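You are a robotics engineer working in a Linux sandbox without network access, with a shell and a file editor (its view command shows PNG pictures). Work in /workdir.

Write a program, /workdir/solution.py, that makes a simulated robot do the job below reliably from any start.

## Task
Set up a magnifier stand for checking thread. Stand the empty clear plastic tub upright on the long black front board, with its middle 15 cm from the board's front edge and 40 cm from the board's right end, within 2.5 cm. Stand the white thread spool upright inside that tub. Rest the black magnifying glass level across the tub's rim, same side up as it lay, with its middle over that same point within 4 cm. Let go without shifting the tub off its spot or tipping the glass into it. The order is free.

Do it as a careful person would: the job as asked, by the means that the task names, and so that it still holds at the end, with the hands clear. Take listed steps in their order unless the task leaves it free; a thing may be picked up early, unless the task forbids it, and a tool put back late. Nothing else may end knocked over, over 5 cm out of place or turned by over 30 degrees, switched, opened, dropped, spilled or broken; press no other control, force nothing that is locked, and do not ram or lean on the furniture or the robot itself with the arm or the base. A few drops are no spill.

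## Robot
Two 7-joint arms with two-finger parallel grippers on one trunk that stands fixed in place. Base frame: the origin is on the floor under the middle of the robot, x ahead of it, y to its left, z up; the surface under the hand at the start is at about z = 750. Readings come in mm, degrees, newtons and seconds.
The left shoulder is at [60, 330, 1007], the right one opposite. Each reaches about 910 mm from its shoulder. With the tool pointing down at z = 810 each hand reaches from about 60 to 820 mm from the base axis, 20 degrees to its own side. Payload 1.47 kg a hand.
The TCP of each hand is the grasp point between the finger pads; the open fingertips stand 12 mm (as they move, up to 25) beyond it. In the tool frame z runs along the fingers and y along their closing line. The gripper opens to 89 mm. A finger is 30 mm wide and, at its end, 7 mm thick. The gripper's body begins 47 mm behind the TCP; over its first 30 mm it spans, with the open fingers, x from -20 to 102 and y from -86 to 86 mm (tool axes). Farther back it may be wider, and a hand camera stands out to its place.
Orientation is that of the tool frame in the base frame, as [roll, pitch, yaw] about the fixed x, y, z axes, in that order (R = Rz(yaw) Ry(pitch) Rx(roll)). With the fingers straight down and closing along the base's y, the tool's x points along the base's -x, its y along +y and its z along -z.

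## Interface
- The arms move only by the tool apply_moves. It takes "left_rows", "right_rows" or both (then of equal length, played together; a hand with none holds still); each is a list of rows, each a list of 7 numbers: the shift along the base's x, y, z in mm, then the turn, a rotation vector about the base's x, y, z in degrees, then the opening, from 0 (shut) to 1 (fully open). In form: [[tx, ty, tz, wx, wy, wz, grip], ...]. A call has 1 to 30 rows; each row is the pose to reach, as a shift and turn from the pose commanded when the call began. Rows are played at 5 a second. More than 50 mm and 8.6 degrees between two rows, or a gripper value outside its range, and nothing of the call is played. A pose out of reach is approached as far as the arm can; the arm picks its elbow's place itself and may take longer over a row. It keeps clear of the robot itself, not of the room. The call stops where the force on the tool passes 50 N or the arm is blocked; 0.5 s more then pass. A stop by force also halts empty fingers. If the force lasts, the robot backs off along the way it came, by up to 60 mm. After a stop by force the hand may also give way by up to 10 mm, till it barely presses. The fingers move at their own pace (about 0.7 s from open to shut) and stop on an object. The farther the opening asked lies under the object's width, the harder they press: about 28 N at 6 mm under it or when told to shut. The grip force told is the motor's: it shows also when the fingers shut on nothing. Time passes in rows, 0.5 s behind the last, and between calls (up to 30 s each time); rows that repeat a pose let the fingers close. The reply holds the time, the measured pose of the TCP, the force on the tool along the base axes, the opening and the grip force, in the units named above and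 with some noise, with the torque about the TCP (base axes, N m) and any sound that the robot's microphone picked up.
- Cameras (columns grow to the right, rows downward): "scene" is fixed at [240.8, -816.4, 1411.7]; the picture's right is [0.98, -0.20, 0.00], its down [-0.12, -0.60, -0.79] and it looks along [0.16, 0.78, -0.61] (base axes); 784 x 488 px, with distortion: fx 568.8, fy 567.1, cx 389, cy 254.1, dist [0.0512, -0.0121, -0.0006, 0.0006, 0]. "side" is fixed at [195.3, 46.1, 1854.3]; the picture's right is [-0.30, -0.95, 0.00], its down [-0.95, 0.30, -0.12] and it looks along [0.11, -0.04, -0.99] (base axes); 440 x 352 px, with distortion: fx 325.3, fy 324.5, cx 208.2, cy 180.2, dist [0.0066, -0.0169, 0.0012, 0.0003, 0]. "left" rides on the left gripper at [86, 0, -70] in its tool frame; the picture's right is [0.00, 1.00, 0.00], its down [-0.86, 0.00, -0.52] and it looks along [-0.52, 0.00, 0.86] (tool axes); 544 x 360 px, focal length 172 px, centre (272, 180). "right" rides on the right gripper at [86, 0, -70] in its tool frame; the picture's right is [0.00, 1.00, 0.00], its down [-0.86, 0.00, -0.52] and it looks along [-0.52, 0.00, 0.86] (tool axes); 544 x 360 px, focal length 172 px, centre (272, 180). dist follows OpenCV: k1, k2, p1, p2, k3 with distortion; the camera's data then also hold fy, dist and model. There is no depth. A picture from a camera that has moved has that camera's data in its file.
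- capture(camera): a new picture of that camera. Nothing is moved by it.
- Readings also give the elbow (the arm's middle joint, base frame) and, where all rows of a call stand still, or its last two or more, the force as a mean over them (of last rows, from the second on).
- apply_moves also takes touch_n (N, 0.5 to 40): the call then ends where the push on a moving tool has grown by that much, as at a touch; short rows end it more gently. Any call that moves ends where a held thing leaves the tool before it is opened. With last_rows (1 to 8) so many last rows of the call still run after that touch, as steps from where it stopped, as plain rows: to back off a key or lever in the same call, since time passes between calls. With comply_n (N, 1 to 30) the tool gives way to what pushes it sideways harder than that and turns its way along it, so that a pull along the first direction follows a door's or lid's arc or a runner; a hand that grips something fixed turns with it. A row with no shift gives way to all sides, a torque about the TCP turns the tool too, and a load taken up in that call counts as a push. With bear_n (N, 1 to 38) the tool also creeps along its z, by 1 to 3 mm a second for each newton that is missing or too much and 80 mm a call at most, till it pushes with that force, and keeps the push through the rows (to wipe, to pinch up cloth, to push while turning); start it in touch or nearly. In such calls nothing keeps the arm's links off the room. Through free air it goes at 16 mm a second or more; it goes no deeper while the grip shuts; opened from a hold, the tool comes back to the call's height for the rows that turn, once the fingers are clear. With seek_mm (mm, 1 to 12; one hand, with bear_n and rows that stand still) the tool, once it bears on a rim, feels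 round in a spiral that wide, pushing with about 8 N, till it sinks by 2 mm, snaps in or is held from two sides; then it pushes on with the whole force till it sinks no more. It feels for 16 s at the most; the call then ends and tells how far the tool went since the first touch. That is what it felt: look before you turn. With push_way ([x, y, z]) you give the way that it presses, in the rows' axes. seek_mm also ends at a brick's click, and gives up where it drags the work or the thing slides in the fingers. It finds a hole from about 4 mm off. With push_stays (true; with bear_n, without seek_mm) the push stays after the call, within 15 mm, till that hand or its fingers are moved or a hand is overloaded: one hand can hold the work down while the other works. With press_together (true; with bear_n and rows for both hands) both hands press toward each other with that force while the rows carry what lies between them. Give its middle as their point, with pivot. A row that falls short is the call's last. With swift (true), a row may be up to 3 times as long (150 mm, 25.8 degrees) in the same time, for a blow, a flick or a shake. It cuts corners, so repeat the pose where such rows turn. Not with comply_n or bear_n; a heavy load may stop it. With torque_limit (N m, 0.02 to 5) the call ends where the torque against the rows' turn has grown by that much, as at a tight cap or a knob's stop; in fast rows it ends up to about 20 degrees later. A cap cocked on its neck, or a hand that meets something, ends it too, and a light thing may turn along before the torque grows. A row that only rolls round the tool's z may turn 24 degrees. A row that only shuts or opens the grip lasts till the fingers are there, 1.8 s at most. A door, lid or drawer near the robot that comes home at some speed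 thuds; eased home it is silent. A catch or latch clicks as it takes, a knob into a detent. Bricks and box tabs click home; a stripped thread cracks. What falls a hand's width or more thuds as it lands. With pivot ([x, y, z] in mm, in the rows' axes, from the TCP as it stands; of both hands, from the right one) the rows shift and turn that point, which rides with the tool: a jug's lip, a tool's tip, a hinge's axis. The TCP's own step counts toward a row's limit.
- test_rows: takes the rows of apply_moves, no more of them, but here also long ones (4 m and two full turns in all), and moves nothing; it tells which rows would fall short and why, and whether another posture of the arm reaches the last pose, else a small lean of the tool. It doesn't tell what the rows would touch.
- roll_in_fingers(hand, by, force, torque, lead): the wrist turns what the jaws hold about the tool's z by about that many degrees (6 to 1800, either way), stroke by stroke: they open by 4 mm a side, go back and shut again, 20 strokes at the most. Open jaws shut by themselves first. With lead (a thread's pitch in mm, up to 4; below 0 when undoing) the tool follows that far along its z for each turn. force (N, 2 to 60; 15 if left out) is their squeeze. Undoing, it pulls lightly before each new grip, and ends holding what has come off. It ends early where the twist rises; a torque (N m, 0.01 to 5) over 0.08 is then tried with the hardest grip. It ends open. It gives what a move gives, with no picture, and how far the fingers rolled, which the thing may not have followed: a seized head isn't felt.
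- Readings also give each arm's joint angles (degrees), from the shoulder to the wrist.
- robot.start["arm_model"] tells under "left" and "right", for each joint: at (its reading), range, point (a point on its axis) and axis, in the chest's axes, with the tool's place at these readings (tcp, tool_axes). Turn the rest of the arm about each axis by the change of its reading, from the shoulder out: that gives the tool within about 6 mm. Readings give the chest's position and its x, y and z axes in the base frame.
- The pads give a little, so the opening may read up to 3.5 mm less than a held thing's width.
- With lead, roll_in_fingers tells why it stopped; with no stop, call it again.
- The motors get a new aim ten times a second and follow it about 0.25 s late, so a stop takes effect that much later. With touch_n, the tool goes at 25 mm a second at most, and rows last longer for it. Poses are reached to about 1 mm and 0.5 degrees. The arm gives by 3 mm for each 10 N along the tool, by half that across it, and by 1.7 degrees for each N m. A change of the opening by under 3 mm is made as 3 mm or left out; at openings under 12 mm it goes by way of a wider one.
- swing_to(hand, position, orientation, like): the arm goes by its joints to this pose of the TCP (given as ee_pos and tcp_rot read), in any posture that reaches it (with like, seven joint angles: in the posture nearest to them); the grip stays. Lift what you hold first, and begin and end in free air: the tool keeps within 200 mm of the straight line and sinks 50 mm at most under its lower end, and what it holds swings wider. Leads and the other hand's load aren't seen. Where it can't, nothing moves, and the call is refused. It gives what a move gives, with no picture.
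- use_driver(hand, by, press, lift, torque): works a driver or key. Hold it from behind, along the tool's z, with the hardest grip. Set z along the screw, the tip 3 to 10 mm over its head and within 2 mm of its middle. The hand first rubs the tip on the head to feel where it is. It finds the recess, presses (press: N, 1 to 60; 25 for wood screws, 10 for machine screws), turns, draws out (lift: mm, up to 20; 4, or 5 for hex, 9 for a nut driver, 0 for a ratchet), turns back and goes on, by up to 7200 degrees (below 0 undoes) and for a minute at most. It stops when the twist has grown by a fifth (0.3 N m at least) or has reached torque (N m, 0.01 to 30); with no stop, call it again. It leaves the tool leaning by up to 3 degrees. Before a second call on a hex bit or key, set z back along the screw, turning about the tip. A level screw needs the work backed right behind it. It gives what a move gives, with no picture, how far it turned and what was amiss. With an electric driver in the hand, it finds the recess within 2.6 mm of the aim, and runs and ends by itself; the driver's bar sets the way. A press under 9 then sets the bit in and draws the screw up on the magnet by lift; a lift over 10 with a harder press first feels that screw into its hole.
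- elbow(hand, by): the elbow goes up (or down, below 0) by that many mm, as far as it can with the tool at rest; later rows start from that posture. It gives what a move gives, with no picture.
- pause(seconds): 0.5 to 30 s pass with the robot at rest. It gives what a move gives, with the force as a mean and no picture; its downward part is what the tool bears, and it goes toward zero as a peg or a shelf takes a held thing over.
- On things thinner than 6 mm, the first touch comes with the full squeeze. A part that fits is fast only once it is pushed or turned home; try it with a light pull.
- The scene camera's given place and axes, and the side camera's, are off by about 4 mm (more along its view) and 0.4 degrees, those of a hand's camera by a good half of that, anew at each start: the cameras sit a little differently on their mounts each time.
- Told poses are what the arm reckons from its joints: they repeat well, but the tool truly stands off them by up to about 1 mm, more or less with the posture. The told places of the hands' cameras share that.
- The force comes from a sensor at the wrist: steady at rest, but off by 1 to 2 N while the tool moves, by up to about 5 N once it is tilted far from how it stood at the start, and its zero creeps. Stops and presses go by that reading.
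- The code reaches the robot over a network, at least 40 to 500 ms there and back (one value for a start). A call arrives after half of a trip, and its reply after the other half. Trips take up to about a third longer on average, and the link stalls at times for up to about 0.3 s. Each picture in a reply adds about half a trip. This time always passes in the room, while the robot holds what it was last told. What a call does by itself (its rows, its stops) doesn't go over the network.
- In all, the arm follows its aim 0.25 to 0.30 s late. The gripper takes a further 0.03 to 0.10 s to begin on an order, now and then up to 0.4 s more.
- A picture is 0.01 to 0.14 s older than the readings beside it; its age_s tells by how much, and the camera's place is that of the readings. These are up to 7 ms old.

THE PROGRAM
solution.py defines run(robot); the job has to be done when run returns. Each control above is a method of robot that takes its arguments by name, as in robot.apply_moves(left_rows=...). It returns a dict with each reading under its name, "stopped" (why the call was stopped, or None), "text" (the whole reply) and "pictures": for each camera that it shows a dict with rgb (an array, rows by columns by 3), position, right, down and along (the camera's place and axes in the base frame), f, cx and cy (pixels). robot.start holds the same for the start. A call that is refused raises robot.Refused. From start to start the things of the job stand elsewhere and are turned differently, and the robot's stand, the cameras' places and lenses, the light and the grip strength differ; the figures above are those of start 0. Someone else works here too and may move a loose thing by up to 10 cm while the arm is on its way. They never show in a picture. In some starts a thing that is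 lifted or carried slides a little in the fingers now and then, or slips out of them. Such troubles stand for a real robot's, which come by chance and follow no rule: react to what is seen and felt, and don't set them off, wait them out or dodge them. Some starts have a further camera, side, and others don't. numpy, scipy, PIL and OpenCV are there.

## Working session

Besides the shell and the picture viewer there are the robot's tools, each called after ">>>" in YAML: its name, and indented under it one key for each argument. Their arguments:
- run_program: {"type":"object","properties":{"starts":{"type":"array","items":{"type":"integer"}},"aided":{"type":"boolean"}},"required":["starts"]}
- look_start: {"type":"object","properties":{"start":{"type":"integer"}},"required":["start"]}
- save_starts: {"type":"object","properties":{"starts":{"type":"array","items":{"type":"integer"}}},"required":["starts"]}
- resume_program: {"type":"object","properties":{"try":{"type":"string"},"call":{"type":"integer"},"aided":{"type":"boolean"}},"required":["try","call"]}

Start 0 reads:
clock: 0.0
left_ee_pos: [453.3, 206.5, 1081.2]
left_tcp_rot: [-180.0, 0.0, -179.9]
left_ft_force: [0.0, 0.0, 0.0]
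left_wrist_torque: [0.0, 0.0, 0.0]
left_grip_width: 88.8
left_grasp_force: 0.0
left_joint angles: [64.1, -17.5, -39.6, 111.5, -11.1, 82.3, -152.5]
left_elbow: [68.9, 388.9, 1299.0]
right_ee_pos: [403.8, -226.2, 1058.0]
right_tcp_rot: [-179.9, 0.0, 179.9]
right_ft_force: [0.0, 0.0, 0.0]
right_wrist_torque: [0.0, 0.0, 0.0]
right_grip_width: 88.8
right_grasp_force: 0.0
right_joint angles: [77.2, -36.7, -44.6, 123.4, -25.0, 85.2, -138.8]
right_elbow: [64.0, -480.0, 1264.0]
chest position: [-0.0, 0.1, 1007.1]
chest axes: [[1.0, -0.0002, 0.0], [0.0002, 1.0, 0.0], [0.0, 0.0, 1.0]]
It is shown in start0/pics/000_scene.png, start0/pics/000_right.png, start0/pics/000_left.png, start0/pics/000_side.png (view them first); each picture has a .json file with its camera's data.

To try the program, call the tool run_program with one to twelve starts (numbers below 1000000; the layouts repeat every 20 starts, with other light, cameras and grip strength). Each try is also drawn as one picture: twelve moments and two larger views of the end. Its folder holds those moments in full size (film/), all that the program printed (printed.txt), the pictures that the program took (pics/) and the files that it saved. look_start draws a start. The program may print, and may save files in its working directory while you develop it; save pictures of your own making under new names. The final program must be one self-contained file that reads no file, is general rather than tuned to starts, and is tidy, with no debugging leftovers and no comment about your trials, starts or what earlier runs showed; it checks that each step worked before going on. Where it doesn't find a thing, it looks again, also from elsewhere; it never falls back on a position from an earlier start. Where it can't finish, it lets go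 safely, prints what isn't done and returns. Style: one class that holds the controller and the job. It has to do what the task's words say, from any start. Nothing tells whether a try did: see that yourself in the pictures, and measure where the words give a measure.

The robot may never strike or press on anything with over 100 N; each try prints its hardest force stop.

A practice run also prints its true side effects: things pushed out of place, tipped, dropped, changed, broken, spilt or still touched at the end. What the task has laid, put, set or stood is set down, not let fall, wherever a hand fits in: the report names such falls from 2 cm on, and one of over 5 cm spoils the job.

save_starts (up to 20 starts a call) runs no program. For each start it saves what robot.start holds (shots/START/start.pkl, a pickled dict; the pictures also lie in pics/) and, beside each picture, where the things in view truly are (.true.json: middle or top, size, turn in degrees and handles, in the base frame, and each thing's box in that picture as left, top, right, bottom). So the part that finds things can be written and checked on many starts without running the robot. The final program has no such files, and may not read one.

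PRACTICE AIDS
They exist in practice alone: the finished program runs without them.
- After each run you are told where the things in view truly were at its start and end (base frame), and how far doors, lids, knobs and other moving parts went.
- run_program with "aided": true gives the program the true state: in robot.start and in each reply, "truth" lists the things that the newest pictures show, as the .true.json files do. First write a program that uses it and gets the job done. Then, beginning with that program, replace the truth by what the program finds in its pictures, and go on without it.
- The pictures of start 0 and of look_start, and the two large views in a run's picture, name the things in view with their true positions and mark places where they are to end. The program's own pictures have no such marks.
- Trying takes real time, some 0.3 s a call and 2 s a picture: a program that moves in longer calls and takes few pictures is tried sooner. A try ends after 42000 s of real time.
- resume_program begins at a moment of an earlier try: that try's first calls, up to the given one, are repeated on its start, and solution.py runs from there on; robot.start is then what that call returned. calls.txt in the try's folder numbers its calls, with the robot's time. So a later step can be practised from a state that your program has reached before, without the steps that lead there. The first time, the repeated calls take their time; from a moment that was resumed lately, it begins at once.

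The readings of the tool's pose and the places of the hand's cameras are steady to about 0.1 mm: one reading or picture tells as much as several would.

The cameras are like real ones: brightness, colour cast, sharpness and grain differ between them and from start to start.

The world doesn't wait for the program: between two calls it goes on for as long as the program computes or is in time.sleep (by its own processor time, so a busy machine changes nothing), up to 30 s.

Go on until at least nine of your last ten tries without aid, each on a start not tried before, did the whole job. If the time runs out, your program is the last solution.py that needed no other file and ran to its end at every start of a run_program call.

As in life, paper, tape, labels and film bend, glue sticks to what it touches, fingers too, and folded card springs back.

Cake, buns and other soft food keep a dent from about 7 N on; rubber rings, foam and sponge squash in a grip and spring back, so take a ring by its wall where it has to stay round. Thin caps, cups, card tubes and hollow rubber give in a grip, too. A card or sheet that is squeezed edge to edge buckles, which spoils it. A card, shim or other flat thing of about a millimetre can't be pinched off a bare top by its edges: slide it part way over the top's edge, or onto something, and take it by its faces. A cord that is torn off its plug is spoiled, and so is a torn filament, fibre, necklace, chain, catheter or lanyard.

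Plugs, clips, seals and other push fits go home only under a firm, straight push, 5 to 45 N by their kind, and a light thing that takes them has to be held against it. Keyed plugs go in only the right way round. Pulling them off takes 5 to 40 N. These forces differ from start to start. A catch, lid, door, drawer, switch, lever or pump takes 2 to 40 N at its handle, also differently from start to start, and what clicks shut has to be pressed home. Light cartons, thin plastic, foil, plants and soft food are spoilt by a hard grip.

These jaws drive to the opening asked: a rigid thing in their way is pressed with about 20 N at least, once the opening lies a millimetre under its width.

View /workdir/start0/pics/000_scene.png

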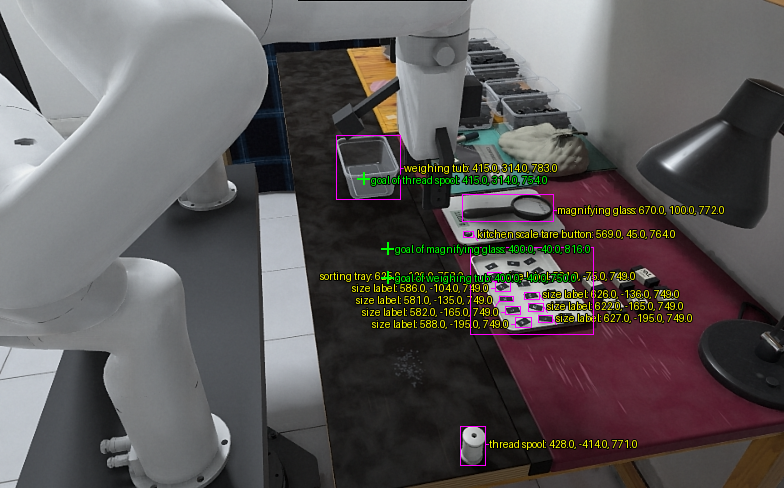

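View /workdir/start0/pics/000_right.png

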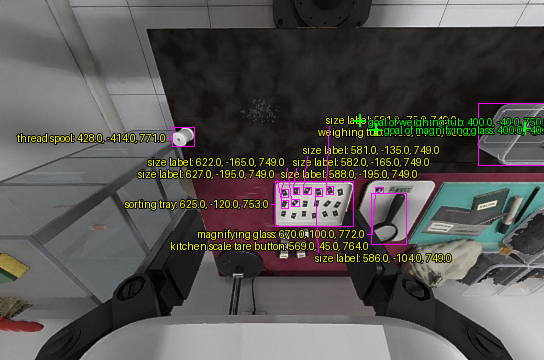

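View /workdir/start0/pics/000_left.png

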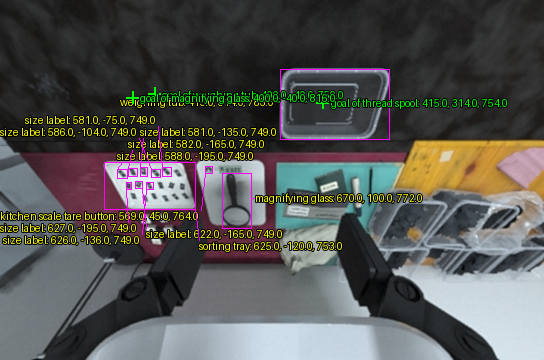

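View /workdir/start0/pics/000_side.png

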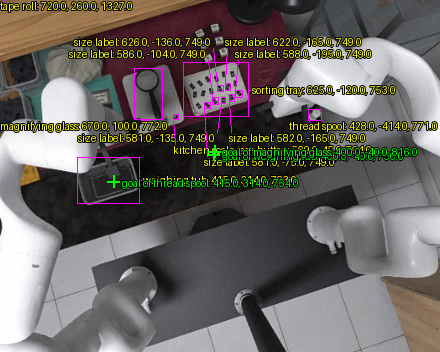

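```bash
cd /workdir; ls -laR . | head -50; for f in start0/pics/*.json; do echo $f; cat $f; echo; done; nproc; free -g; python3 -V; pip list 2>/dev/null
```

```text
.:
total 16
drwxr-xr-x  4 agent agent 4096 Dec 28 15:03 .
drwxr-xr-x 22 root  root  4096 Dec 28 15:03 ..
drwxr-xr-x  2 agent agent 4096 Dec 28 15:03 pics
drwxr-xr-x  3 agent agent 4096 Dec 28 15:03 start0

./pics:
total 8
drwxr-xr-x 2 agent agent 4096 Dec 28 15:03 .
drwxr-xr-x 4 agent agent 4096 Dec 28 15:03 ..

./start0:
total 12
drwxr-xr-x 3 agent agent 4096 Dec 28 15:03 .
drwxr-xr-x 4 agent agent 4096 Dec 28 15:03 ..
drwxr-xr-x 2 agent agent 4096 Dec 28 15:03 pics

./start0/pics:
total 1284
drwxr-xr-x 2 agent agent   4096 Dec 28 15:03 .
drwxr-xr-x 3 agent agent   4096 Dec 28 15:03 ..
-rw-r--r-- 1 agent agent    193 Jan  1  1970 000_left.json
-rw-r--r-- 1 agent agent 275604 Jan  1  1970 000_left.png
-rw-r--r-- 1 agent agent    192 Jan  1  1970 000_right.json
-rw-r--r-- 1 agent agent 269759 Jan  1  1970 000_right.png
-rw-r--r-- 1 agent agent    275 Jan  1  1970 000_scene.json
-rw-r--r-- 1 agent agent 492479 Jan  1  1970 000_scene.png
-rw-r--r-- 1 agent agent    271 Jan  1  1970 000_side.json
-rw-r--r-- 1 agent agent 245723 Jan  1  1970 000_side.png
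start0/pics/000_left.json
{"position": [368.2, 205.6, 1151.8], "right": [-0.0017, 1.0, 0.0003], "down": [0.8557, 0.0013, 0.5174], "along": [0.5174, 0.0011, -0.8557], "f": 172.2, "cx": 272.0, "cy": 180.0, "age_s": 0.036}
start0/pics/000_right.json
{"position": [319.0, -226.1, 1129.2], "right": [0.0011, 1.0, -0.0019], "down": [0.8557, 0.0, 0.5175], "along": [0.5175, -0.0022, -0.8557], "f": 172.2, "cx": 272.0, "cy": 180.0, "age_s": 0.021}
start0/pics/000_scene.json
{"position": [240.8, -816.4, 1411.7], "right": [0.9793, -0.2022, 0.0], "down": [-0.1231, -0.5965, -0.7931], "along": [0.1604, 0.7768, -0.609], "f": 568.8, "cx": 389.0, "cy": 254.1, "fy": 567.1, "dist": [0.0512, -0.0121, -0.0006, 0.0006, 0], "model": "radial", "age_s": 0.027}
start0/pics/000_side.json
{"position": [195.3, 46.1, 1854.3], "right": [-0.3029, -0.953, 0.0], "down": [-0.9463, 0.3008, -0.1182], "along": [0.1126, -0.0358, -0.993], "f": 325.3, "cx": 208.2, "cy": 180.2, "fy": 324.5, "dist": [0.0066, -0.0169, 0.0012, 0.0003, 0], "model": "radial", "age_s": 0.05}
2
               total        used        free      shared  buff/cache   available
Mem:               3           0           3           0           0           3
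Swap:              0           0           0
Python 3.13.15
```

>>> save_starts:
  starts: [0,1,2,3,4,5,6,7,8,9,10,11,12,13,14,15,16,17,18,19]

```text
shots/0: start.pkl, pics/000_scene.true.json, pics/000_right.true.json, pics/000_left.true.json, pics/000_side.true.json
shots/1: start.pkl, pics/000_scene.true.json, pics/000_right.true.json, pics/000_left.true.json, pics/000_side.true.json
shots/2: start.pkl, pics/000_scene.true.json, pics/000_right.true.json, pics/000_left.true.json, pics/000_side.true.json
shots/3: start.pkl, pics/000_scene.true.json, pics/000_right.true.json, pics/000_left.true.json, pics/000_side.true.json
shots/4: start.pkl, pics/000_scene.true.json, pics/000_right.true.json, pics/000_left.true.json, pics/000_side.true.json
shots/5: start.pkl, pics/000_scene.true.json, pics/000_right.true.json, pics/000_left.true.json, pics/000_side.true.json
shots/6: start.pkl, pics/000_scene.true.json, pics/000_right.true.json, pics/000_left.true.json, pics/000_side.true.json
shots/7: start.pkl, pics/000_scene.true.json, pics/000_right.true.json, pics/000_left.true.json, pics/000_side.true.json
shots/8: start.pkl, pics/000_scene.true.json, pics/000_right.true.json, pics/000_left.true.json, pics/000_side.true.json
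shots/9: start.pkl, pics/000_scene.true.json, pics/000_right.true.json, pics/000_left.true.json, pics/000_side.true.json
shots/10: start.pkl, pics/000_scene.true.json, pics/000_right.true.json, pics/000_left.true.json, pics/000_side.true.json
shots/11: start.pkl, pics/000_scene.true.json, pics/000_right.true.json, pics/000_left.true.json, pics/000_side.true.json
shots/12: start.pkl, pics/000_scene.true.json, pics/000_right.true.json, pics/000_left.true.json, pics/000_side.true.json
shots/13: start.pkl, pics/000_scene.true.json, pics/000_right.true.json, pics/000_left.true.json, pics/000_side.true.json
shots/14: start.pkl, pics/000_scene.true.json, pics/000_right.true.json, pics/000_left.true.json, pics/000_side.true.json
shots/15: start.pkl, pics/000_scene.true.json, pics/000_right.true.json, pics/000_left.true.json, pics/000_side.true.json
shots/16: start.pkl, pics/000_scene.true.json, pics/000_right.true.json, pics/000_left.true.json, pics/000_side.true.json
shots/17: start.pkl, pics/000_scene.true.json, pics/000_right.true.json, pics/000_left.true.json, pics/000_side.true.json
shots/18: start.pkl, pics/000_scene.true.json, pics/000_right.true.json, pics/000_left.true.json, pics/000_side.true.json
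shots/19: start.pkl, pics/000_scene.true.json, pics/000_right.true.json, pics/000_left.true.json, pics/000_side.true.json
```

```bash
cd /workdir; ls -laR shots/0 | head -50; python3 -c "import numpy, scipy, cv2, PIL; print(numpy.__version__, scipy.__version__, cv2.__version__, PIL.__version__)"; python3 -c "import matplotlib; print(matplotlib.__version__)"
```

```text
shots/0:
total 2740
drwxr-xr-x  3 agent agent    4096 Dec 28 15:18 .
drwxr-xr-x 22 agent agent    4096 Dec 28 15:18 ..
drwxr-xr-x  2 agent agent    4096 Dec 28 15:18 pics
-rw-r--r--  1 agent agent 2792693 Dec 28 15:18 start.pkl

shots/0/pics:
total 1272
drwxr-xr-x 2 agent agent   4096 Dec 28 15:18 .
drwxr-xr-x 3 agent agent   4096 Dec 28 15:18 ..
-rw-r--r-- 1 agent agent    193 Jan  1  1970 000_left.json
-rw-r--r-- 1 agent agent 265129 Jan  1  1970 000_left.png
-rw-r--r-- 1 agent agent   2614 Jan  1  1970 000_left.true.json
-rw-r--r-- 1 agent agent    192 Jan  1  1970 000_right.json
-rw-r--r-- 1 agent agent 260168 Jan  1  1970 000_right.png
-rw-r--r-- 1 agent agent   2615 Jan  1  1970 000_right.true.json
-rw-r--r-- 1 agent agent    275 Jan  1  1970 000_scene.json
-rw-r--r-- 1 agent agent 495308 Jan  1  1970 000_scene.png
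-rw-r--r-- 1 agent agent   2644 Jan  1  1970 000_scene.true.json
-rw-r--r-- 1 agent agent    271 Jan  1  1970 000_side.json
-rw-r--r-- 1 agent agent 234884 Jan  1  1970 000_side.png
-rw-r--r-- 1 agent agent   2628 Jan  1  1970 000_side.true.json
2.3.5 1.16.1 4.12.0 12.3.0Traceback (most recent call last):
  File "<string>", line 1, in <module>
    import matplotlib; print(matplotlib.__version__)
    ^^^^^^^^^^^^^^^^^
ModuleNotFoundError: No module named 'matplotlib'
```

```bash
cd /workdir; cat shots/0/pics/000_scene.true.json; echo; python3 -c "
import pickle
d=pickle.load(open('shots/0/start.pkl','rb'))
for k,v in d.items():
    if k=='pictures':
        for c,p in v.items(): print(c,{a:(b if a!='rgb' else b.shape) for a,b in p.items()})
    else: print(k,repr(v))
"
```

```text
{"time_s": 0.0, "things": [{"name": "weighing tub", "centre": [415.0, 314.0, 783.0], "size": [117.0, 182.0, 66.0], "yaw": 0.0, "tilt": 0, "foot_top_z": [750.0, 816.0], "box": [336, 135, 400, 199]}, {"name": "dark front board", "top": [375.0, 405.0, 750.0], "size": [1670.0, 240.0], "yaw": -90.0}, {"name": "thread spool", "centre": [428.0, -414.0, 771.0], "size": [28.0, 28.0, 43.0], "yaw": 74.0, "tilt": 0, "foot_top_z": [750.0, 793.0], "box": [460, 426, 485, 465]}, {"name": "empty tub", "top": [415.0, 314.0, 754.0], "size": [82.0, 147.0], "yaw": 0.0}, {"name": "magnifying glass", "centre": [670.0, 100.0, 772.0], "size": [190.0, 83.0, 18.0], "yaw": 0.0, "tilt": 0, "foot_top_z": [763.0, 781.0], "handles": [[622.0, 100.0, 772.0]], "box": [462, 194, 553, 221]}, {"name": "size label", "centre": [588.0, -195.0, 749.0], "size": [22.0, 14.0, 1.0], "yaw": 20.0, "tilt": 0, "foot_top_z": [749.0, 750.0], "box": [515, 317, 531, 327]}, {"name": "size label", "centre": [582.0, -165.0, 749.0], "size": [22.0, 14.0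, 1.0], "yaw": 0.0, "tilt": 0, "foot_top_z": [749.0, 750.0], "box": [505, 306, 520, 314]}, {"name": "tape roll", "centre": [720.0, 260.0, 1327.0], "size": [76.0, 72.0, 14.0], "yaw": -94.0, "tilt": 0, "foot_top_z": [1320.0, 1333.0]}, {"name": "size label", "centre": [581.0, -135.0, 749.0], "size": [22.0, 14.0, 1.0], "yaw": -16.0, "tilt": 0, "foot_top_z": [749.0, 750.0], "box": [499, 296, 513, 301]}, {"name": "kitchen scale tare button", "centre": [569.0, 45.0, 764.0], "handles": [[569.0, 45.0, 766.0]], "moves": "slides", "axis": [0.0, 0.0, -1.0], "now": -0.0, "shut_open": [0.0, 2.0], "box": [463, 231, 473, 237]}, {"name": "size label", "centre": [586.0, -104.0, 749.0], "size": [22.0, 14.0, 1.0], "yaw": 21.0, "tilt": 0, "foot_top_z": [749.0, 750.0], "box": [495, 282, 510, 291]}, {"name": "size label", "centre": [627.0, -195.0, 749.0], "size": [22.0, 14.0, 1.0], "yaw": -21.0, "tilt": 0, "foot_top_z": [749.0, 750.0], "box": [538, 315, 552, 322]}, {"name": "size label", "centre": [622.0, -165.0, 749.0], "size": [22.0, 14.0, 1.0], "yaw": -34.0, "tilt": 0, "foot_top_z": [749.0, 750.0], "box": [528, 303, 543, 311]}, {"name": "size label", "centre": [581.0, -75.0, 749.0], "size": [22.0, 14.0, 1.0], "yaw": 26.0, "tilt": 0, "foot_top_z": [749.0, 750.0], "box": [487, 272, 501, 281]}, {"name": "size label", "centre": [626.0, -136.0, 749.0], "size": [22.0, 14.0, 1.0], "yaw": 1.0, "tilt": 0, "foot_top_z": [749.0, 750.0], "box": [524, 292, 539, 299]}, {"name": "sorting tray", "centre": [625.0, -120.0, 753.0], "size": [200.0, 150.0, 16.0], "yaw": -90.0, "tilt": 0, "foot_top_z": [745.0, 761.0], "box": [470, 247, 593, 334]}]}
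stopped None
text 'clock: 0.0\nleft_ee_pos: [453.3, 206.5, 1081.2]\nleft_tcp_rot: [-180.0, 0.0, -179.9]\nleft_ft_force: [0.0, 0.0, 0.0]\nleft_wrist_torque: [0.0, 0.0, 0.0]\nleft_grip_width: 88.8\nleft_grasp_force: 0.0\nleft_joint angles: [64.1, -17.5, -39.6, 111.5, -11.1, 82.3, -152.5]\nleft_elbow: [68.9, 388.9, 1299.0]\nright_ee_pos: [403.8, -226.2, 1058.0]\nright_tcp_rot: [-179.9, 0.0, 179.9]\nright_ft_force: [0.0, 0.0, 0.0]\nright_wrist_torque: [0.0, 0.0, 0.0]\nright_grip_width: 88.8\nright_grasp_force: 0.0\nright_joint angles: [77.2, -36.7, -44.6, 123.4, -25.0, 85.2, -138.8]\nright_elbow: [64.0, -480.0, 1264.0]\nchest position: [-0.0, 0.1, 1007.1]\nchest axes: [[1.0, -0.0002, 0.0], [0.0002, 1.0, 0.0], [0.0, 0.0, 1.0]]'
clock 0.0
left_ee_pos [453.3, 206.5, 1081.2]
left_tcp_rot [-180.0, 0.0, -179.9]
left_ft_force [0.0, 0.0, 0.0]
left_wrist_torque [0.0, 0.0, 0.0]
left_grip_width 88.8
left_grasp_force 0.0
left_joint angles [64.1, -17.5, -39.6, 111.5, -11.1, 82.3, -152.5]
left_elbow [68.9, 388.9, 1299.0]
right_ee_pos [403.8, -226.2, 1058.0]
right_tcp_rot [-179.9, 0.0, 179.9]
right_ft_force [0.0, 0.0, 0.0]
right_wrist_torque [0.0, 0.0, 0.0]
right_grip_width 88.8
right_grasp_force 0.0
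right_joint angles [77.2, -36.7, -44.6, 123.4, -25.0, 85.2, -138.8]
right_elbow [64.0, -480.0, 1264.0]
chest position [-0.0, 0.1, 1007.1]
chest axes [[1.0, -0.0002, 0.0], [0.0002, 1.0, 0.0], [0.0, 0.0, 1.0]]
scene {'position': array([ 240.8, -816.4, 1411.7]), 'right': array([ 0.9793, -0.2022,  0.    ]), 'down': array([-0.1231, -0.5965, -0.7931]), 'along': array([ 0.1604,  0.7768, -0.609 ]), 'f': 568.8, 'cx': 389.0, 'cy': 254.1, 'fy': 567.1, 'dist': array([ 0.0512, -0.0121, -0.0006,  0.0006,  0.    ]), 'model': 'radial', 'age_s': 0.027, 'rgb': (488, 784, 3)}
right {'position': array([ 319. , -226.1, 1129.2]), 'right': array([ 0.0011,  1.    , -0.0019]), 'down': array([0.8557, 0.    , 0.5175]), 'along': array([ 0.5175, -0.0022, -0.8557]), 'f': 172.2, 'cx': 272.0, 'cy': 180.0, 'age_s': 0.021, 'rgb': (360, 544, 3)}
left {'position': array([ 368.2,  205.6, 1151.8]), 'right': array([-1.7e-03,  1.0e+00,  3.0e-04]), 'down': array([0.8557, 0.0013, 0.5174]), 'along': array([ 0.5174,  0.0011, -0.8557]), 'f': 172.2, 'cx': 272.0, 'cy': 180.0, 'age_s': 0.036, 'rgb': (360, 544, 3)}
side {'position': array([ 195.3,   46.1, 1854.3]), 'right': array([-0.3029, -0.953 ,  0.    ]), 'down': array([-0.9463,  0.3008, -0.1182]), 'along': array([ 0.1126, -0.0358, -0.993 ]), 'f': 325.3, 'cx': 208.2, 'cy': 180.2, 'fy': 324.5, 'dist': array([ 0.0066, -0.0169,  0.0012,  0.0003,  0.    ]), 'model': 'radial', 'age_s': 0.05, 'rgb': (352, 440, 3)}
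arm_model {'left': {'at': [64.13, -17.49, -39.57, 111.51, -11.12, 82.29, -152.49], 'range': [[-175.0, 175.0], [-116.0, 118.0], [-175.0, 175.0], [-3.0, 181.0], [-175.0, 175.0], [-95.0, 178.0], [-175.0, 175.0]], 'point': [[60.0, 330.0, 0.0], [60.0, 330.0, 0.0], [21.6, 409.2, 279.5], [68.5, 389.1, 291.6], [385.8, 241.5, 321.0], [385.8, 241.5, 321.0], [453.2, 206.5, 224.0]], 'axis': [[0.0, 0.0, -1.0], [0.8998, 0.4364, 0.0], [0.1311, -0.2704, -0.9538], [0.4285, 0.883, -0.1914], [-0.8798, 0.4561, 0.1343], [0.4602, 0.8878, -0.0002], [0.0002, 0.0001, 1.0]], 'slides': [False, False, False, False, False, False, False], 'tcp': [453.2, 206.5, 74.2], 'tool_axes': [[-1.0, -0.0019, 0.0002], [-0.0019, 1.0, -0.0001], [-0.0002, -0.0001, -1.0]]}, 'right': {'at': [77.22, -36.75, -44.58, 123.39, -25.01, 85.2, -138.76], 'range': [[-175.0, 175.0], [-116.0, 118.0], [-175.0, 175.0], [-3.0, 181.0], [-175.0, 175.0], [-95.0, 178.0], [-175.0, 175.0]], 'point': [[60.0, -330.0, 0.0], [60.0, -330.0, 0.0], [21.2, -501.0, 234.8], [63.8, -479.9, 257.1], [346.6, -275.8, 298.0], [346.6, -275.8, 298.0], [403.8, -225.9, 200.9]], 'axis': [[0.0, 0.0, 1.0], [-0.9752, 0.2212, 0.0], [-0.1324, -0.5835, 0.8013], [-0.5702, 0.706, 0.4199], [0.7498, 0.6562, -0.0851], [-0.6586, 0.7525, -0.0014], [-0.0001, -0.002, -1.0]], 'slides': [False, False, False, False, False, False, False], 'tcp': [403.8, -226.2, 51.1], 'tool_axes': [[-1.0, 0.0008, 0.0001], [0.0008, 1.0, -0.002], [-0.0001, -0.002, -1.0]]}}
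```

View /workdir/shots/0/pics/000_scene.png

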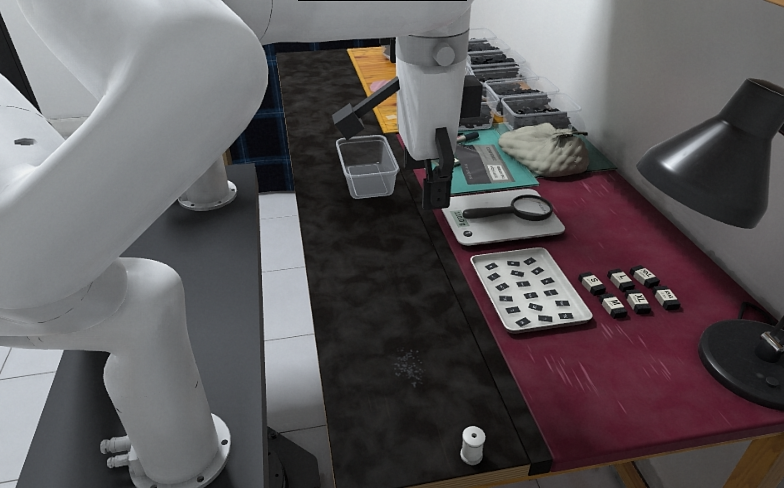

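```bash
cd /workdir; cat > tab.py <<'E'
import json,glob,pickle,sys
def truth(s):
    T={}
    for f in glob.glob(f'shots/{s}/pics/*.true.json'):
        for t in json.load(open(f))['things']:
            T.setdefault(t['name'],t)
    return T
if __name__=='__main__':
  names=set()
  for s in (sys.argv[1:] or range(20)):
    T=truth(s); d=pickle.load(open(f'shots/{s}/start.pkl','rb')); names|=set(T)
    print(s,list(d['pictures']),d['left_ee_pos'],d['right_ee_pos'],d['chest position'],d['pictures']['scene']['position'], d['pictures']['left']['f'],d['pictures']['left']['rgb'].shape)
    for n in ['dark front board','weighing tub','thread spool','magnifying glass','kitchen scale tare button','sorting tray']:
        t=T.get(n)
        if t: print('    ',n,t.get('centre',t.get('top')),t.get('size'),t.get('yaw'),t.get('tilt'),t.get('foot_top_z'),t.get('handles'))
  print(names)
E
python3 tab.py
```

```text
0 ['scene', 'right', 'left', 'side'] [453.3, 206.5, 1081.2] [403.8, -226.2, 1058.0] [-0.0, 0.1, 1007.1] [ 240.8 -816.4 1411.7] 172.2 (360, 544, 3)
     dark front board [375.0, 405.0, 750.0] [1670.0, 240.0] -90.0 None None None
     weighing tub [415.0, 314.0, 783.0] [117.0, 182.0, 66.0] 0.0 0 [750.0, 816.0] None
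     thread spool [428.0, -414.0, 771.0] [28.0, 28.0, 43.0] 74.0 0 [750.0, 793.0] None
     magnifying glass [670.0, 100.0, 772.0] [190.0, 83.0, 18.0] 0.0 0 [763.0, 781.0] [[622.0, 100.0, 772.0]]
     kitchen scale tare button [569.0, 45.0, 764.0] None None None None [[569.0, 45.0, 766.0]]
     sorting tray [625.0, -120.0, 753.0] [200.0, 150.0, 16.0] -90.0 0 [745.0, 761.0] None
1 ['scene', 'right', 'left', 'side'] [413.7, 206.9, 1063.3] [366.1, -138.8, 1076.0] [-0.0, 0.0, 1007.1] [  53.1 -693.2 1913.2] 172.2 (360, 544, 3)
     dark front board [325.0, 405.0, 750.0] [1670.0, 240.0] -90.0 None None None
     weighing tub [379.0, 333.0, 783.0] [117.0, 182.0, 66.0] 0.0 0 [750.0, 816.0] None
     thread spool [447.0, -354.0, 771.0] [28.0, 28.0, 43.0] -19.0 0 [750.0, 793.0] None
     magnifying glass [620.0, 100.0, 772.0] [190.0, 83.0, 18.0] 0.0 0 [763.0, 781.0] [[572.0, 100.0, 772.0]]
     kitchen scale tare button [519.0, 45.0, 764.0] None None None None [[519.0, 45.0, 766.0]]
2 ['scene', 'right', 'left', 'side'] [441.1, 139.4, 1006.0] [408.7, -217.9, 1038.9] [0.1, 0.1, 1007.0] [ -65.3 -729.3 2209.4] 172.2 (360, 544, 3)
     dark front board [425.0, 355.0, 750.0] [1670.0, 240.0] -90.0 None None None
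     weighing tub [432.0, 208.0, 783.0] [117.0, 182.0, 66.0] 0.0 0 [750.0, 816.0] None
     thread spool [544.0, -238.0, 771.0] [28.0, 28.0, 43.0] 180.0 0 [750.0, 793.0] None
     magnifying glass [720.0, 50.0, 772.0] [190.0, 83.0, 18.0] 0.0 0 [763.0, 781.0] [[672.0, 50.0, 772.0]]
     kitchen scale tare button [619.0, -5.0, 764.0] None None None None [[619.0, -5.0, 766.0]]
3 ['scene', 'right', 'left', 'side'] [437.3, 151.7, 1049.1] [359.0, -155.1, 1101.1] [-0.0, 0.2, 1007.0] [ 190.5 1107.2 1706. ] 172.2 (360, 544, 3)
     dark front board [375.0, 355.0, 750.0] [1670.0, 240.0] -90.0 None None None
     weighing tub [408.0, 364.0, 783.0] [117.0, 182.0, 66.0] 0.0 0 [750.0, 816.0] None
     thread spool [355.0, -272.0, 771.0] [28.0, 28.0, 43.0] 53.0 0 [750.0, 793.0] None
     magnifying glass [670.0, 50.0, 772.0] [190.0, 83.0, 18.0] 0.0 0 [763.0, 781.0] [[622.0, 50.0, 772.0]]
     kitchen scale tare button [569.0, -5.0, 764.0] None None None None [[569.0, -5.0, 766.0]]
4 ['scene', 'right', 'left', 'side'] [403.2, 226.6, 1088.8] [368.5, -131.6, 1098.7] [-0.0, -0.0, 1006.8] [ 461.8 -585.3 1651.6] 172.2 (360, 544, 3)
     dark front board [375.0, 455.0, 750.0] [1670.0, 240.0] -90.0 None None None
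     weighing tub [421.0, 316.0, 783.0] [117.0, 182.0, 66.0] 0.0 0 [750.0, 816.0] None
     thread spool [299.0, -256.0, 771.0] [28.0, 28.0, 43.0] 137.0 0 [750.0, 793.0] None
     magnifying glass [670.0, 150.0, 772.0] [190.0, 83.0, 18.0] 0.0 0 [763.0, 781.0] [[622.0, 150.0, 772.0]]
     kitchen scale tare button [569.0, 95.0, 764.0] None None None None [[569.0, 95.0, 766.0]]
5 ['scene', 'right', 'left', 'side'] [378.7, 265.6, 1088.4] [384.1, -75.9, 1058.1] [0.0, -0.2, 1007.0] [ 663.5  911.8 1419.2] 172.2 (360, 544, 3)
     dark front board [425.0, 455.0, 750.0] [1670.0, 240.0] -90.0 None None None
     weighing tub [447.0, 467.0, 783.0] [117.0, 182.0, 66.0] 0.0 0 [750.0, 816.0] None
     thread spool [547.0, -162.0, 771.0] [28.0, 28.0, 43.0] -179.0 0 [750.0, 793.0] None
     magnifying glass [720.0, 150.0, 772.0] [190.0, 83.0, 18.0] 0.0 0 [763.0, 781.0] [[672.0, 150.0, 772.0]]
     kitchen scale tare button [619.0, 95.0, 764.0] None None None None [[619.0, 95.0, 766.0]]
     sorting tray [675.0, -70.0, 753.0] [200.0, 150.0, 16.0] -90.0 0 [745.0, 761.0] None
6 ['scene', 'right', 'left', 'side'] [415.7, 202.8, 1032.3] [355.7, -162.9, 1092.7] [-0.1, 0.0, 1007.1] [ 665.3  737.2 1522.9] 172.2 (360, 544, 3)
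     dark front board [425.0, 405.0, 750.0] [1670.0, 240.0] -90.0 None None None
     weighing tub [531.0, 335.0, 783.0] [117.0, 182.0, 66.0] 0.0 0 [750.0, 816.0] None
     thread spool [499.0, -384.0, 771.0] [28.0, 28.0, 43.0] -70.0 0 [750.0, 793.0] None
     magnifying glass [720.0, 100.0, 772.0] [190.0, 83.0, 18.0] 0.0 0 [763.0, 781.0] [[672.0, 100.0, 772.0]]
     kitchen scale tare button [619.0, 45.0, 764.0] None None None None [[619.0, 45.0, 766.0]]
7 ['scene', 'right', 'left', 'side'] [416.5, 272.6, 1038.5] [437.9, -150.0, 1025.1] [0.1, -0.1, 1006.8] [ 671.6 1267.9 2033.1] 172.2 (360, 544, 3)
     dark front board [375.0, 455.0, 750.0] [1670.0, 240.0] -90.0 None None None
     weighing tub [406.0, 339.0, 783.0] [117.0, 182.0, 66.0] 0.0 0 [750.0, 816.0] None
     thread spool [470.0, -206.0, 771.0] [28.0, 28.0, 43.0] -121.0 0 [750.0, 793.0] None
     magnifying glass [670.0, 150.0, 772.0] [190.0, 83.0, 18.0] 0.0 0 [763.0, 781.0] [[622.0, 150.0, 772.0]]
     sorting tray [625.0, -70.0, 753.0] [200.0, 150.0, 16.0] -90.0 0 [745.0, 761.0] None
8 ['scene', 'right', 'left', 'side'] [449.8, 108.6, 1043.0] [422.9, -187.8, 1037.3] [0.1, -0.0, 1006.9] [   33.2 -1059.3  2175.1] 172.2 (360, 544, 3)
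     dark front board [375.0, 355.0, 750.0] [1670.0, 240.0] -90.0 None None None
     weighing tub [460.0, 216.0, 783.0] [117.0, 182.0, 66.0] 0.0 0 [750.0, 816.0] None
     thread spool [360.0, -349.0, 771.0] [28.0, 28.0, 43.0] -180.0 0 [750.0, 793.0] None
     magnifying glass [670.0, 50.0, 772.0] [190.0, 83.0, 18.0] 0.0 0 [763.0, 781.0] [[622.0, 50.0, 772.0]]
     kitchen scale tare button [569.0, -5.0, 764.0] None None None None [[569.0, -5.0, 766.0]]
     sorting tray [625.0, -170.0, 753.0] [200.0, 150.0, 16.0] -90.0 0 [745.0, 761.0] None
9 ['scene', 'right', 'left', 'side'] [445.0, 127.9, 1037.3] [412.7, -208.9, 1094.3] [0.3, 0.1, 1007.1] [ 804.2  678.  1389.9] 172.2 (360, 544, 3)
     dark front board [325.0, 355.0, 750.0] [1670.0, 240.0] -90.0 None None None
     weighing tub [385.0, 240.0, 783.0] [117.0, 182.0, 66.0] 0.0 0 [750.0, 816.0] None
     thread spool [273.0, -321.0, 771.0] [28.0, 28.0, 43.0] 64.0 0 [750.0, 793.0] None
     magnifying glass [620.0, 50.0, 772.0] [190.0, 83.0, 18.0] 0.0 0 [763.0, 781.0] [[572.0, 50.0, 772.0]]
     kitchen scale tare button [519.0, -5.0, 764.0] None None None None [[519.0, -5.0, 766.0]]
10 ['scene', 'right', 'left', 'side'] [446.1, 123.8, 1031.2] [430.5, -170.6, 1060.7] [-0.0, 0.1, 1007.0] [ 292.6  615.8 1532. ] 172.2 (360, 544, 3)
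     dark front board [425.0, 355.0, 750.0] [1670.0, 240.0] -90.0 None None None
     weighing tub [460.0, 256.0, 783.0] [117.0, 182.0, 66.0] 0.0 0 [750.0, 816.0] None
     thread spool [494.0, -282.0, 771.0] [28.0, 28.0, 43.0] -143.0 0 [750.0, 793.0] None
     magnifying glass [720.0, 50.0, 772.0] [190.0, 83.0, 18.0] 0.0 0 [763.0, 781.0] [[672.0, 50.0, 772.0]]
     kitchen scale tare button [619.0, -5.0, 764.0] None None None None [[619.0, -5.0, 766.0]]
     sorting tray [675.0, -170.0, 753.0] [200.0, 150.0, 16.0] -90.0 0 [745.0, 761.0] None
11 ['scene', 'right', 'left', 'side'] [431.8, 166.7, 1029.8] [374.0, -116.5, 1073.3] [-0.1, 0.1, 1006.9] [ 515.7 -653.9 1455.9] 172.2 (360, 544, 3)
     dark front board [375.0, 405.0, 750.0] [1670.0, 240.0] -90.0 None None None
     weighing tub [422.0, 181.0, 783.0] [117.0, 182.0, 66.0] 0.0 0 [750.0, 816.0] None
     thread spool [317.0, -162.0, 771.0] [28.0, 28.0, 43.0] 90.0 0 [750.0, 793.0] None
     magnifying glass [670.0, 100.0, 772.0] [190.0, 83.0, 18.0] 0.0 0 [763.0, 781.0] [[622.0, 100.0, 772.0]]
     kitchen scale tare button [569.0, 45.0, 764.0] None None None None [[569.0, 45.0, 766.0]]
12 ['scene', 'right', 'left', 'side'] [422.1, 189.7, 1051.4] [425.7, -182.8, 1040.8] [0.1, -0.2, 1006.9] [ 610.3  744.7 1598. ] 172.2 (360, 544, 3)
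     dark front board [325.0, 405.0, 750.0] [1670.0, 240.0] -90.0 None None None
     weighing tub [366.0, 378.0, 783.0] [117.0, 182.0, 66.0] 0.0 0 [750.0, 816.0] None
     thread spool [336.0, -374.0, 771.0] [28.0, 28.0, 43.0] -100.0 0 [750.0, 793.0] None
     magnifying glass [620.0, 100.0, 772.0] [190.0, 83.0, 18.0] 0.0 0 [763.0, 781.0] [[572.0, 100.0, 772.0]]
     kitchen scale tare button [519.0, 45.0, 764.0] None None None None [[519.0, 45.0, 766.0]]
     sorting tray [575.0, -120.0, 753.0] [200.0, 150.0, 16.0] -90.0 0 [745.0, 761.0] None
13 ['scene', 'right', 'left', 'side'] [347.1, 180.7, 1101.6] [407.5, -218.9, 1073.1] [0.2, 0.0, 1007.1] [ 187.5  669.2 1467.9] 172.2 (360, 544, 3)
     dark front board [375.0, 355.0, 750.0] [1670.0, 240.0] -90.0 None None None
     weighing tub [422.0, 181.0, 783.0] [117.0, 182.0, 66.0] 0.0 0 [750.0, 816.0] None
     thread spool [265.0, -89.0, 771.0] [28.0, 28.0, 43.0] -90.0 0 [750.0, 793.0] None
     magnifying glass [670.0, 50.0, 772.0] [190.0, 83.0, 18.0] 0.0 0 [763.0, 781.0] [[622.0, 50.0, 772.0]]
     sorting tray [625.0, -170.0, 753.0] [200.0, 150.0, 16.0] -90.0 0 [745.0, 761.0] None
14 ['scene', 'right', 'left', 'side'] [371.4, 124.9, 1071.9] [531.1, -260.5, 998.9] [-0.0, 0.2, 1007.0] [ 795.6  755.2 1393.5] 172.2 (360, 544, 3)
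     dark front board [325.0, 405.0, 750.0] [1670.0, 240.0] -90.0 None None None
     weighing tub [369.0, 306.0, 783.0] [117.0, 182.0, 66.0] 0.0 0 [750.0, 816.0] None
     thread spool [310.0, -370.0, 771.0] [28.0, 28.0, 43.0] 131.0 0 [750.0, 793.0] None
     magnifying glass [620.0, 100.0, 772.0] [190.0, 83.0, 18.0] 0.0 0 [763.0, 781.0] [[572.0, 100.0, 772.0]]
     sorting tray [575.0, -120.0, 753.0] [200.0, 150.0, 16.0] -90.0 0 [745.0, 761.0] None
15 ['scene', 'right', 'left', 'side'] [384.2, 76.8, 1092.5] [404.3, -226.9, 1082.2] [-0.0, 0.1, 1007.1] [ 578.3 1376.9 1764.3] 172.2 (360, 544, 3)
     dark front board [375.0, 355.0, 750.0] [1670.0, 240.0] -90.0 None None None
     weighing tub [438.0, 220.0, 783.0] [117.0, 182.0, 66.0] 0.0 0 [750.0, 816.0] None
     thread spool [416.0, -364.0, 771.0] [28.0, 28.0, 43.0] 59.0 0 [750.0, 793.0] None
     magnifying glass [670.0, 50.0, 772.0] [190.0, 83.0, 18.0] 0.0 0 [763.0, 781.0] [[622.0, 50.0, 772.0]]
     kitchen scale tare button [569.0, -5.0, 764.0] None None None None [[569.0, -5.0, 766.0]]
     sorting tray [625.0, -170.0, 753.0] [200.0, 150.0, 16.0] -90.0 0 [745.0, 761.0] None
16 ['scene', 'right', 'left', 'side'] [463.5, 247.2, 1022.4] [439.5, -145.1, 1044.8] [-0.1, -0.1, 1006.9] [-156.5  980.8 2212.5] 172.2 (360, 544, 3)
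     dark front board [375.0, 405.0, 750.0] [1670.0, 240.0] -90.0 None None None
     weighing tub [429.0, 312.0, 783.0] [117.0, 182.0, 66.0] 0.0 0 [750.0, 816.0] None
     thread spool [364.0, -289.0, 771.0] [28.0, 28.0, 43.0] -56.0 0 [750.0, 793.0] None
     magnifying glass [670.0, 100.0, 772.0] [190.0, 83.0, 18.0] 0.0 0 [763.0, 781.0] [[622.0, 100.0, 772.0]]
     kitchen scale tare button [569.0, 45.0, 764.0] None None None None [[569.0, 45.0, 766.0]]
     sorting tray [625.0, -120.0, 753.0] [200.0, 150.0, 16.0] -90.0 0 [745.0, 761.0] None
17 ['scene', 'right', 'left', 'side'] [379.2, 98.1, 1060.0] [439.3, -245.9, 997.8] [0.1, 0.1, 1007.1] [ 588.5  657.9 1504.2] 172.2 (360, 544, 3)
     dark front board [375.0, 355.0, 750.0] [1670.0, 240.0] -90.0 None None None
     weighing tub [468.0, 214.0, 783.0] [117.0, 182.0, 66.0] 0.0 0 [750.0, 816.0] None
     thread spool [344.0, -407.0, 771.0] [28.0, 28.0, 43.0] -47.0 0 [750.0, 793.0] None
     magnifying glass [670.0, 50.0, 772.0] [190.0, 83.0, 18.0] 0.0 0 [763.0, 781.0] [[622.0, 50.0, 772.0]]
     sorting tray [625.0, -170.0, 753.0] [200.0, 150.0, 16.0] -90.0 0 [745.0, 761.0] None
18 ['scene', 'right', 'left', 'side'] [376.3, 109.2, 1080.4] [404.5, -226.1, 1102.4] [-0.1, -0.1, 1007.1] [ 588.3 -775.8 1382.3] 172.2 (360, 544, 3)
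     dark front board [425.0, 355.0, 750.0] [1670.0, 240.0] -90.0 None None None
     weighing tub [493.0, 161.0, 783.0] [117.0, 182.0, 66.0] 0.0 0 [750.0, 816.0] None
     thread spool [460.0, -324.0, 771.0] [28.0, 28.0, 43.0] 161.0 0 [750.0, 793.0] None
     magnifying glass [720.0, 50.0, 772.0] [190.0, 83.0, 18.0] 0.0 0 [763.0, 781.0] [[672.0, 50.0, 772.0]]
     kitchen scale tare button [619.0, -5.0, 764.0] None None None None [[619.0, -5.0, 766.0]]
     sorting tray [675.0, -170.0, 753.0] [200.0, 150.0, 16.0] -90.0 0 [745.0, 761.0] None
19 ['scene', 'right', 'left', 'side'] [380.8, 90.6, 1076.1] [525.8, -257.3, 1003.6] [-0.0, 0.1, 1007.0] [ 485.9  841.3 1447.5] 172.2 (360, 544, 3)
     dark front board [375.0, 355.0, 750.0] [1670.0, 240.0] -90.0 None None None
     weighing tub [395.0, 343.0, 783.0] [117.0, 182.0, 66.0] 0.0 0 [750.0, 816.0] None
     thread spool [386.0, -435.0, 771.0] [28.0, 28.0, 43.0] -178.0 0 [750.0, 793.0] None
     magnifying glass [670.0, 50.0, 772.0] [190.0, 83.0, 18.0] 0.0 0 [763.0, 781.0] [[622.0, 50.0, 772.0]]
     sorting tray [625.0, -170.0, 753.0] [200.0, 150.0, 16.0] -90.0 0 [745.0, 761.0] None
{'kitchen scale tare button', 'weighing tub', 'sorting tray', 'dark front board', 'empty tub', 'kitchen scale', 'plastic mailer', 'magnifying glass', 'notebook', 'tape roll', 'size label', 'thread spool'}
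```

```bash
cd /workdir; mkdir -p v; cat > mont.py <<'E'
import sys,cv2,numpy as np
def mont(ims,cols,out,scale=1,labels=None):
    ims=[cv2.imread(i) if isinstance(i,str) else i for i in ims]
    ims=[cv2.resize(i,None,fx=scale,fy=scale,interpolation=cv2.INTER_AREA if scale<1 else cv2.INTER_CUBIC) for i in ims]
    h=max(i.shape[0] for i in ims);w=max(i.shape[1] for i in ims)
    rows=(len(ims)+cols-1)//cols
    M=np.zeros((rows*h,cols*w,3),np.uint8)
    for k,i in enumerate(ims):
        if i.ndim==2:i=cv2.cvtColor(i,cv2.COLOR_GRAY2BGR)
        i=np.ascontiguousarray(i)
        if labels: cv2.putText(i,str(labels[k]),(4,16),0,0.55,(0,255,255),1)
        M[k//cols*h:k//cols*h+i.shape[0],k%cols*w:k%cols*w+i.shape[1]]=i
    cv2.imwrite(out,M)
E
python3 -c "
from mont import *
mont([f'shots/{s}/pics/000_scene.png' for s in range(20)],4,'v/scenes.png',0.6,list(range(20)))
mont([f'shots/{s}/pics/000_right.png' for s in range(20)],4,'v/rights.png',0.85,list(range(20)))
mont([f'shots/{s}/pics/000_left.png' for s in range(20)],4,'v/lefts.png',0.85,list(range(20)))
"
```

```text
(no output)
```

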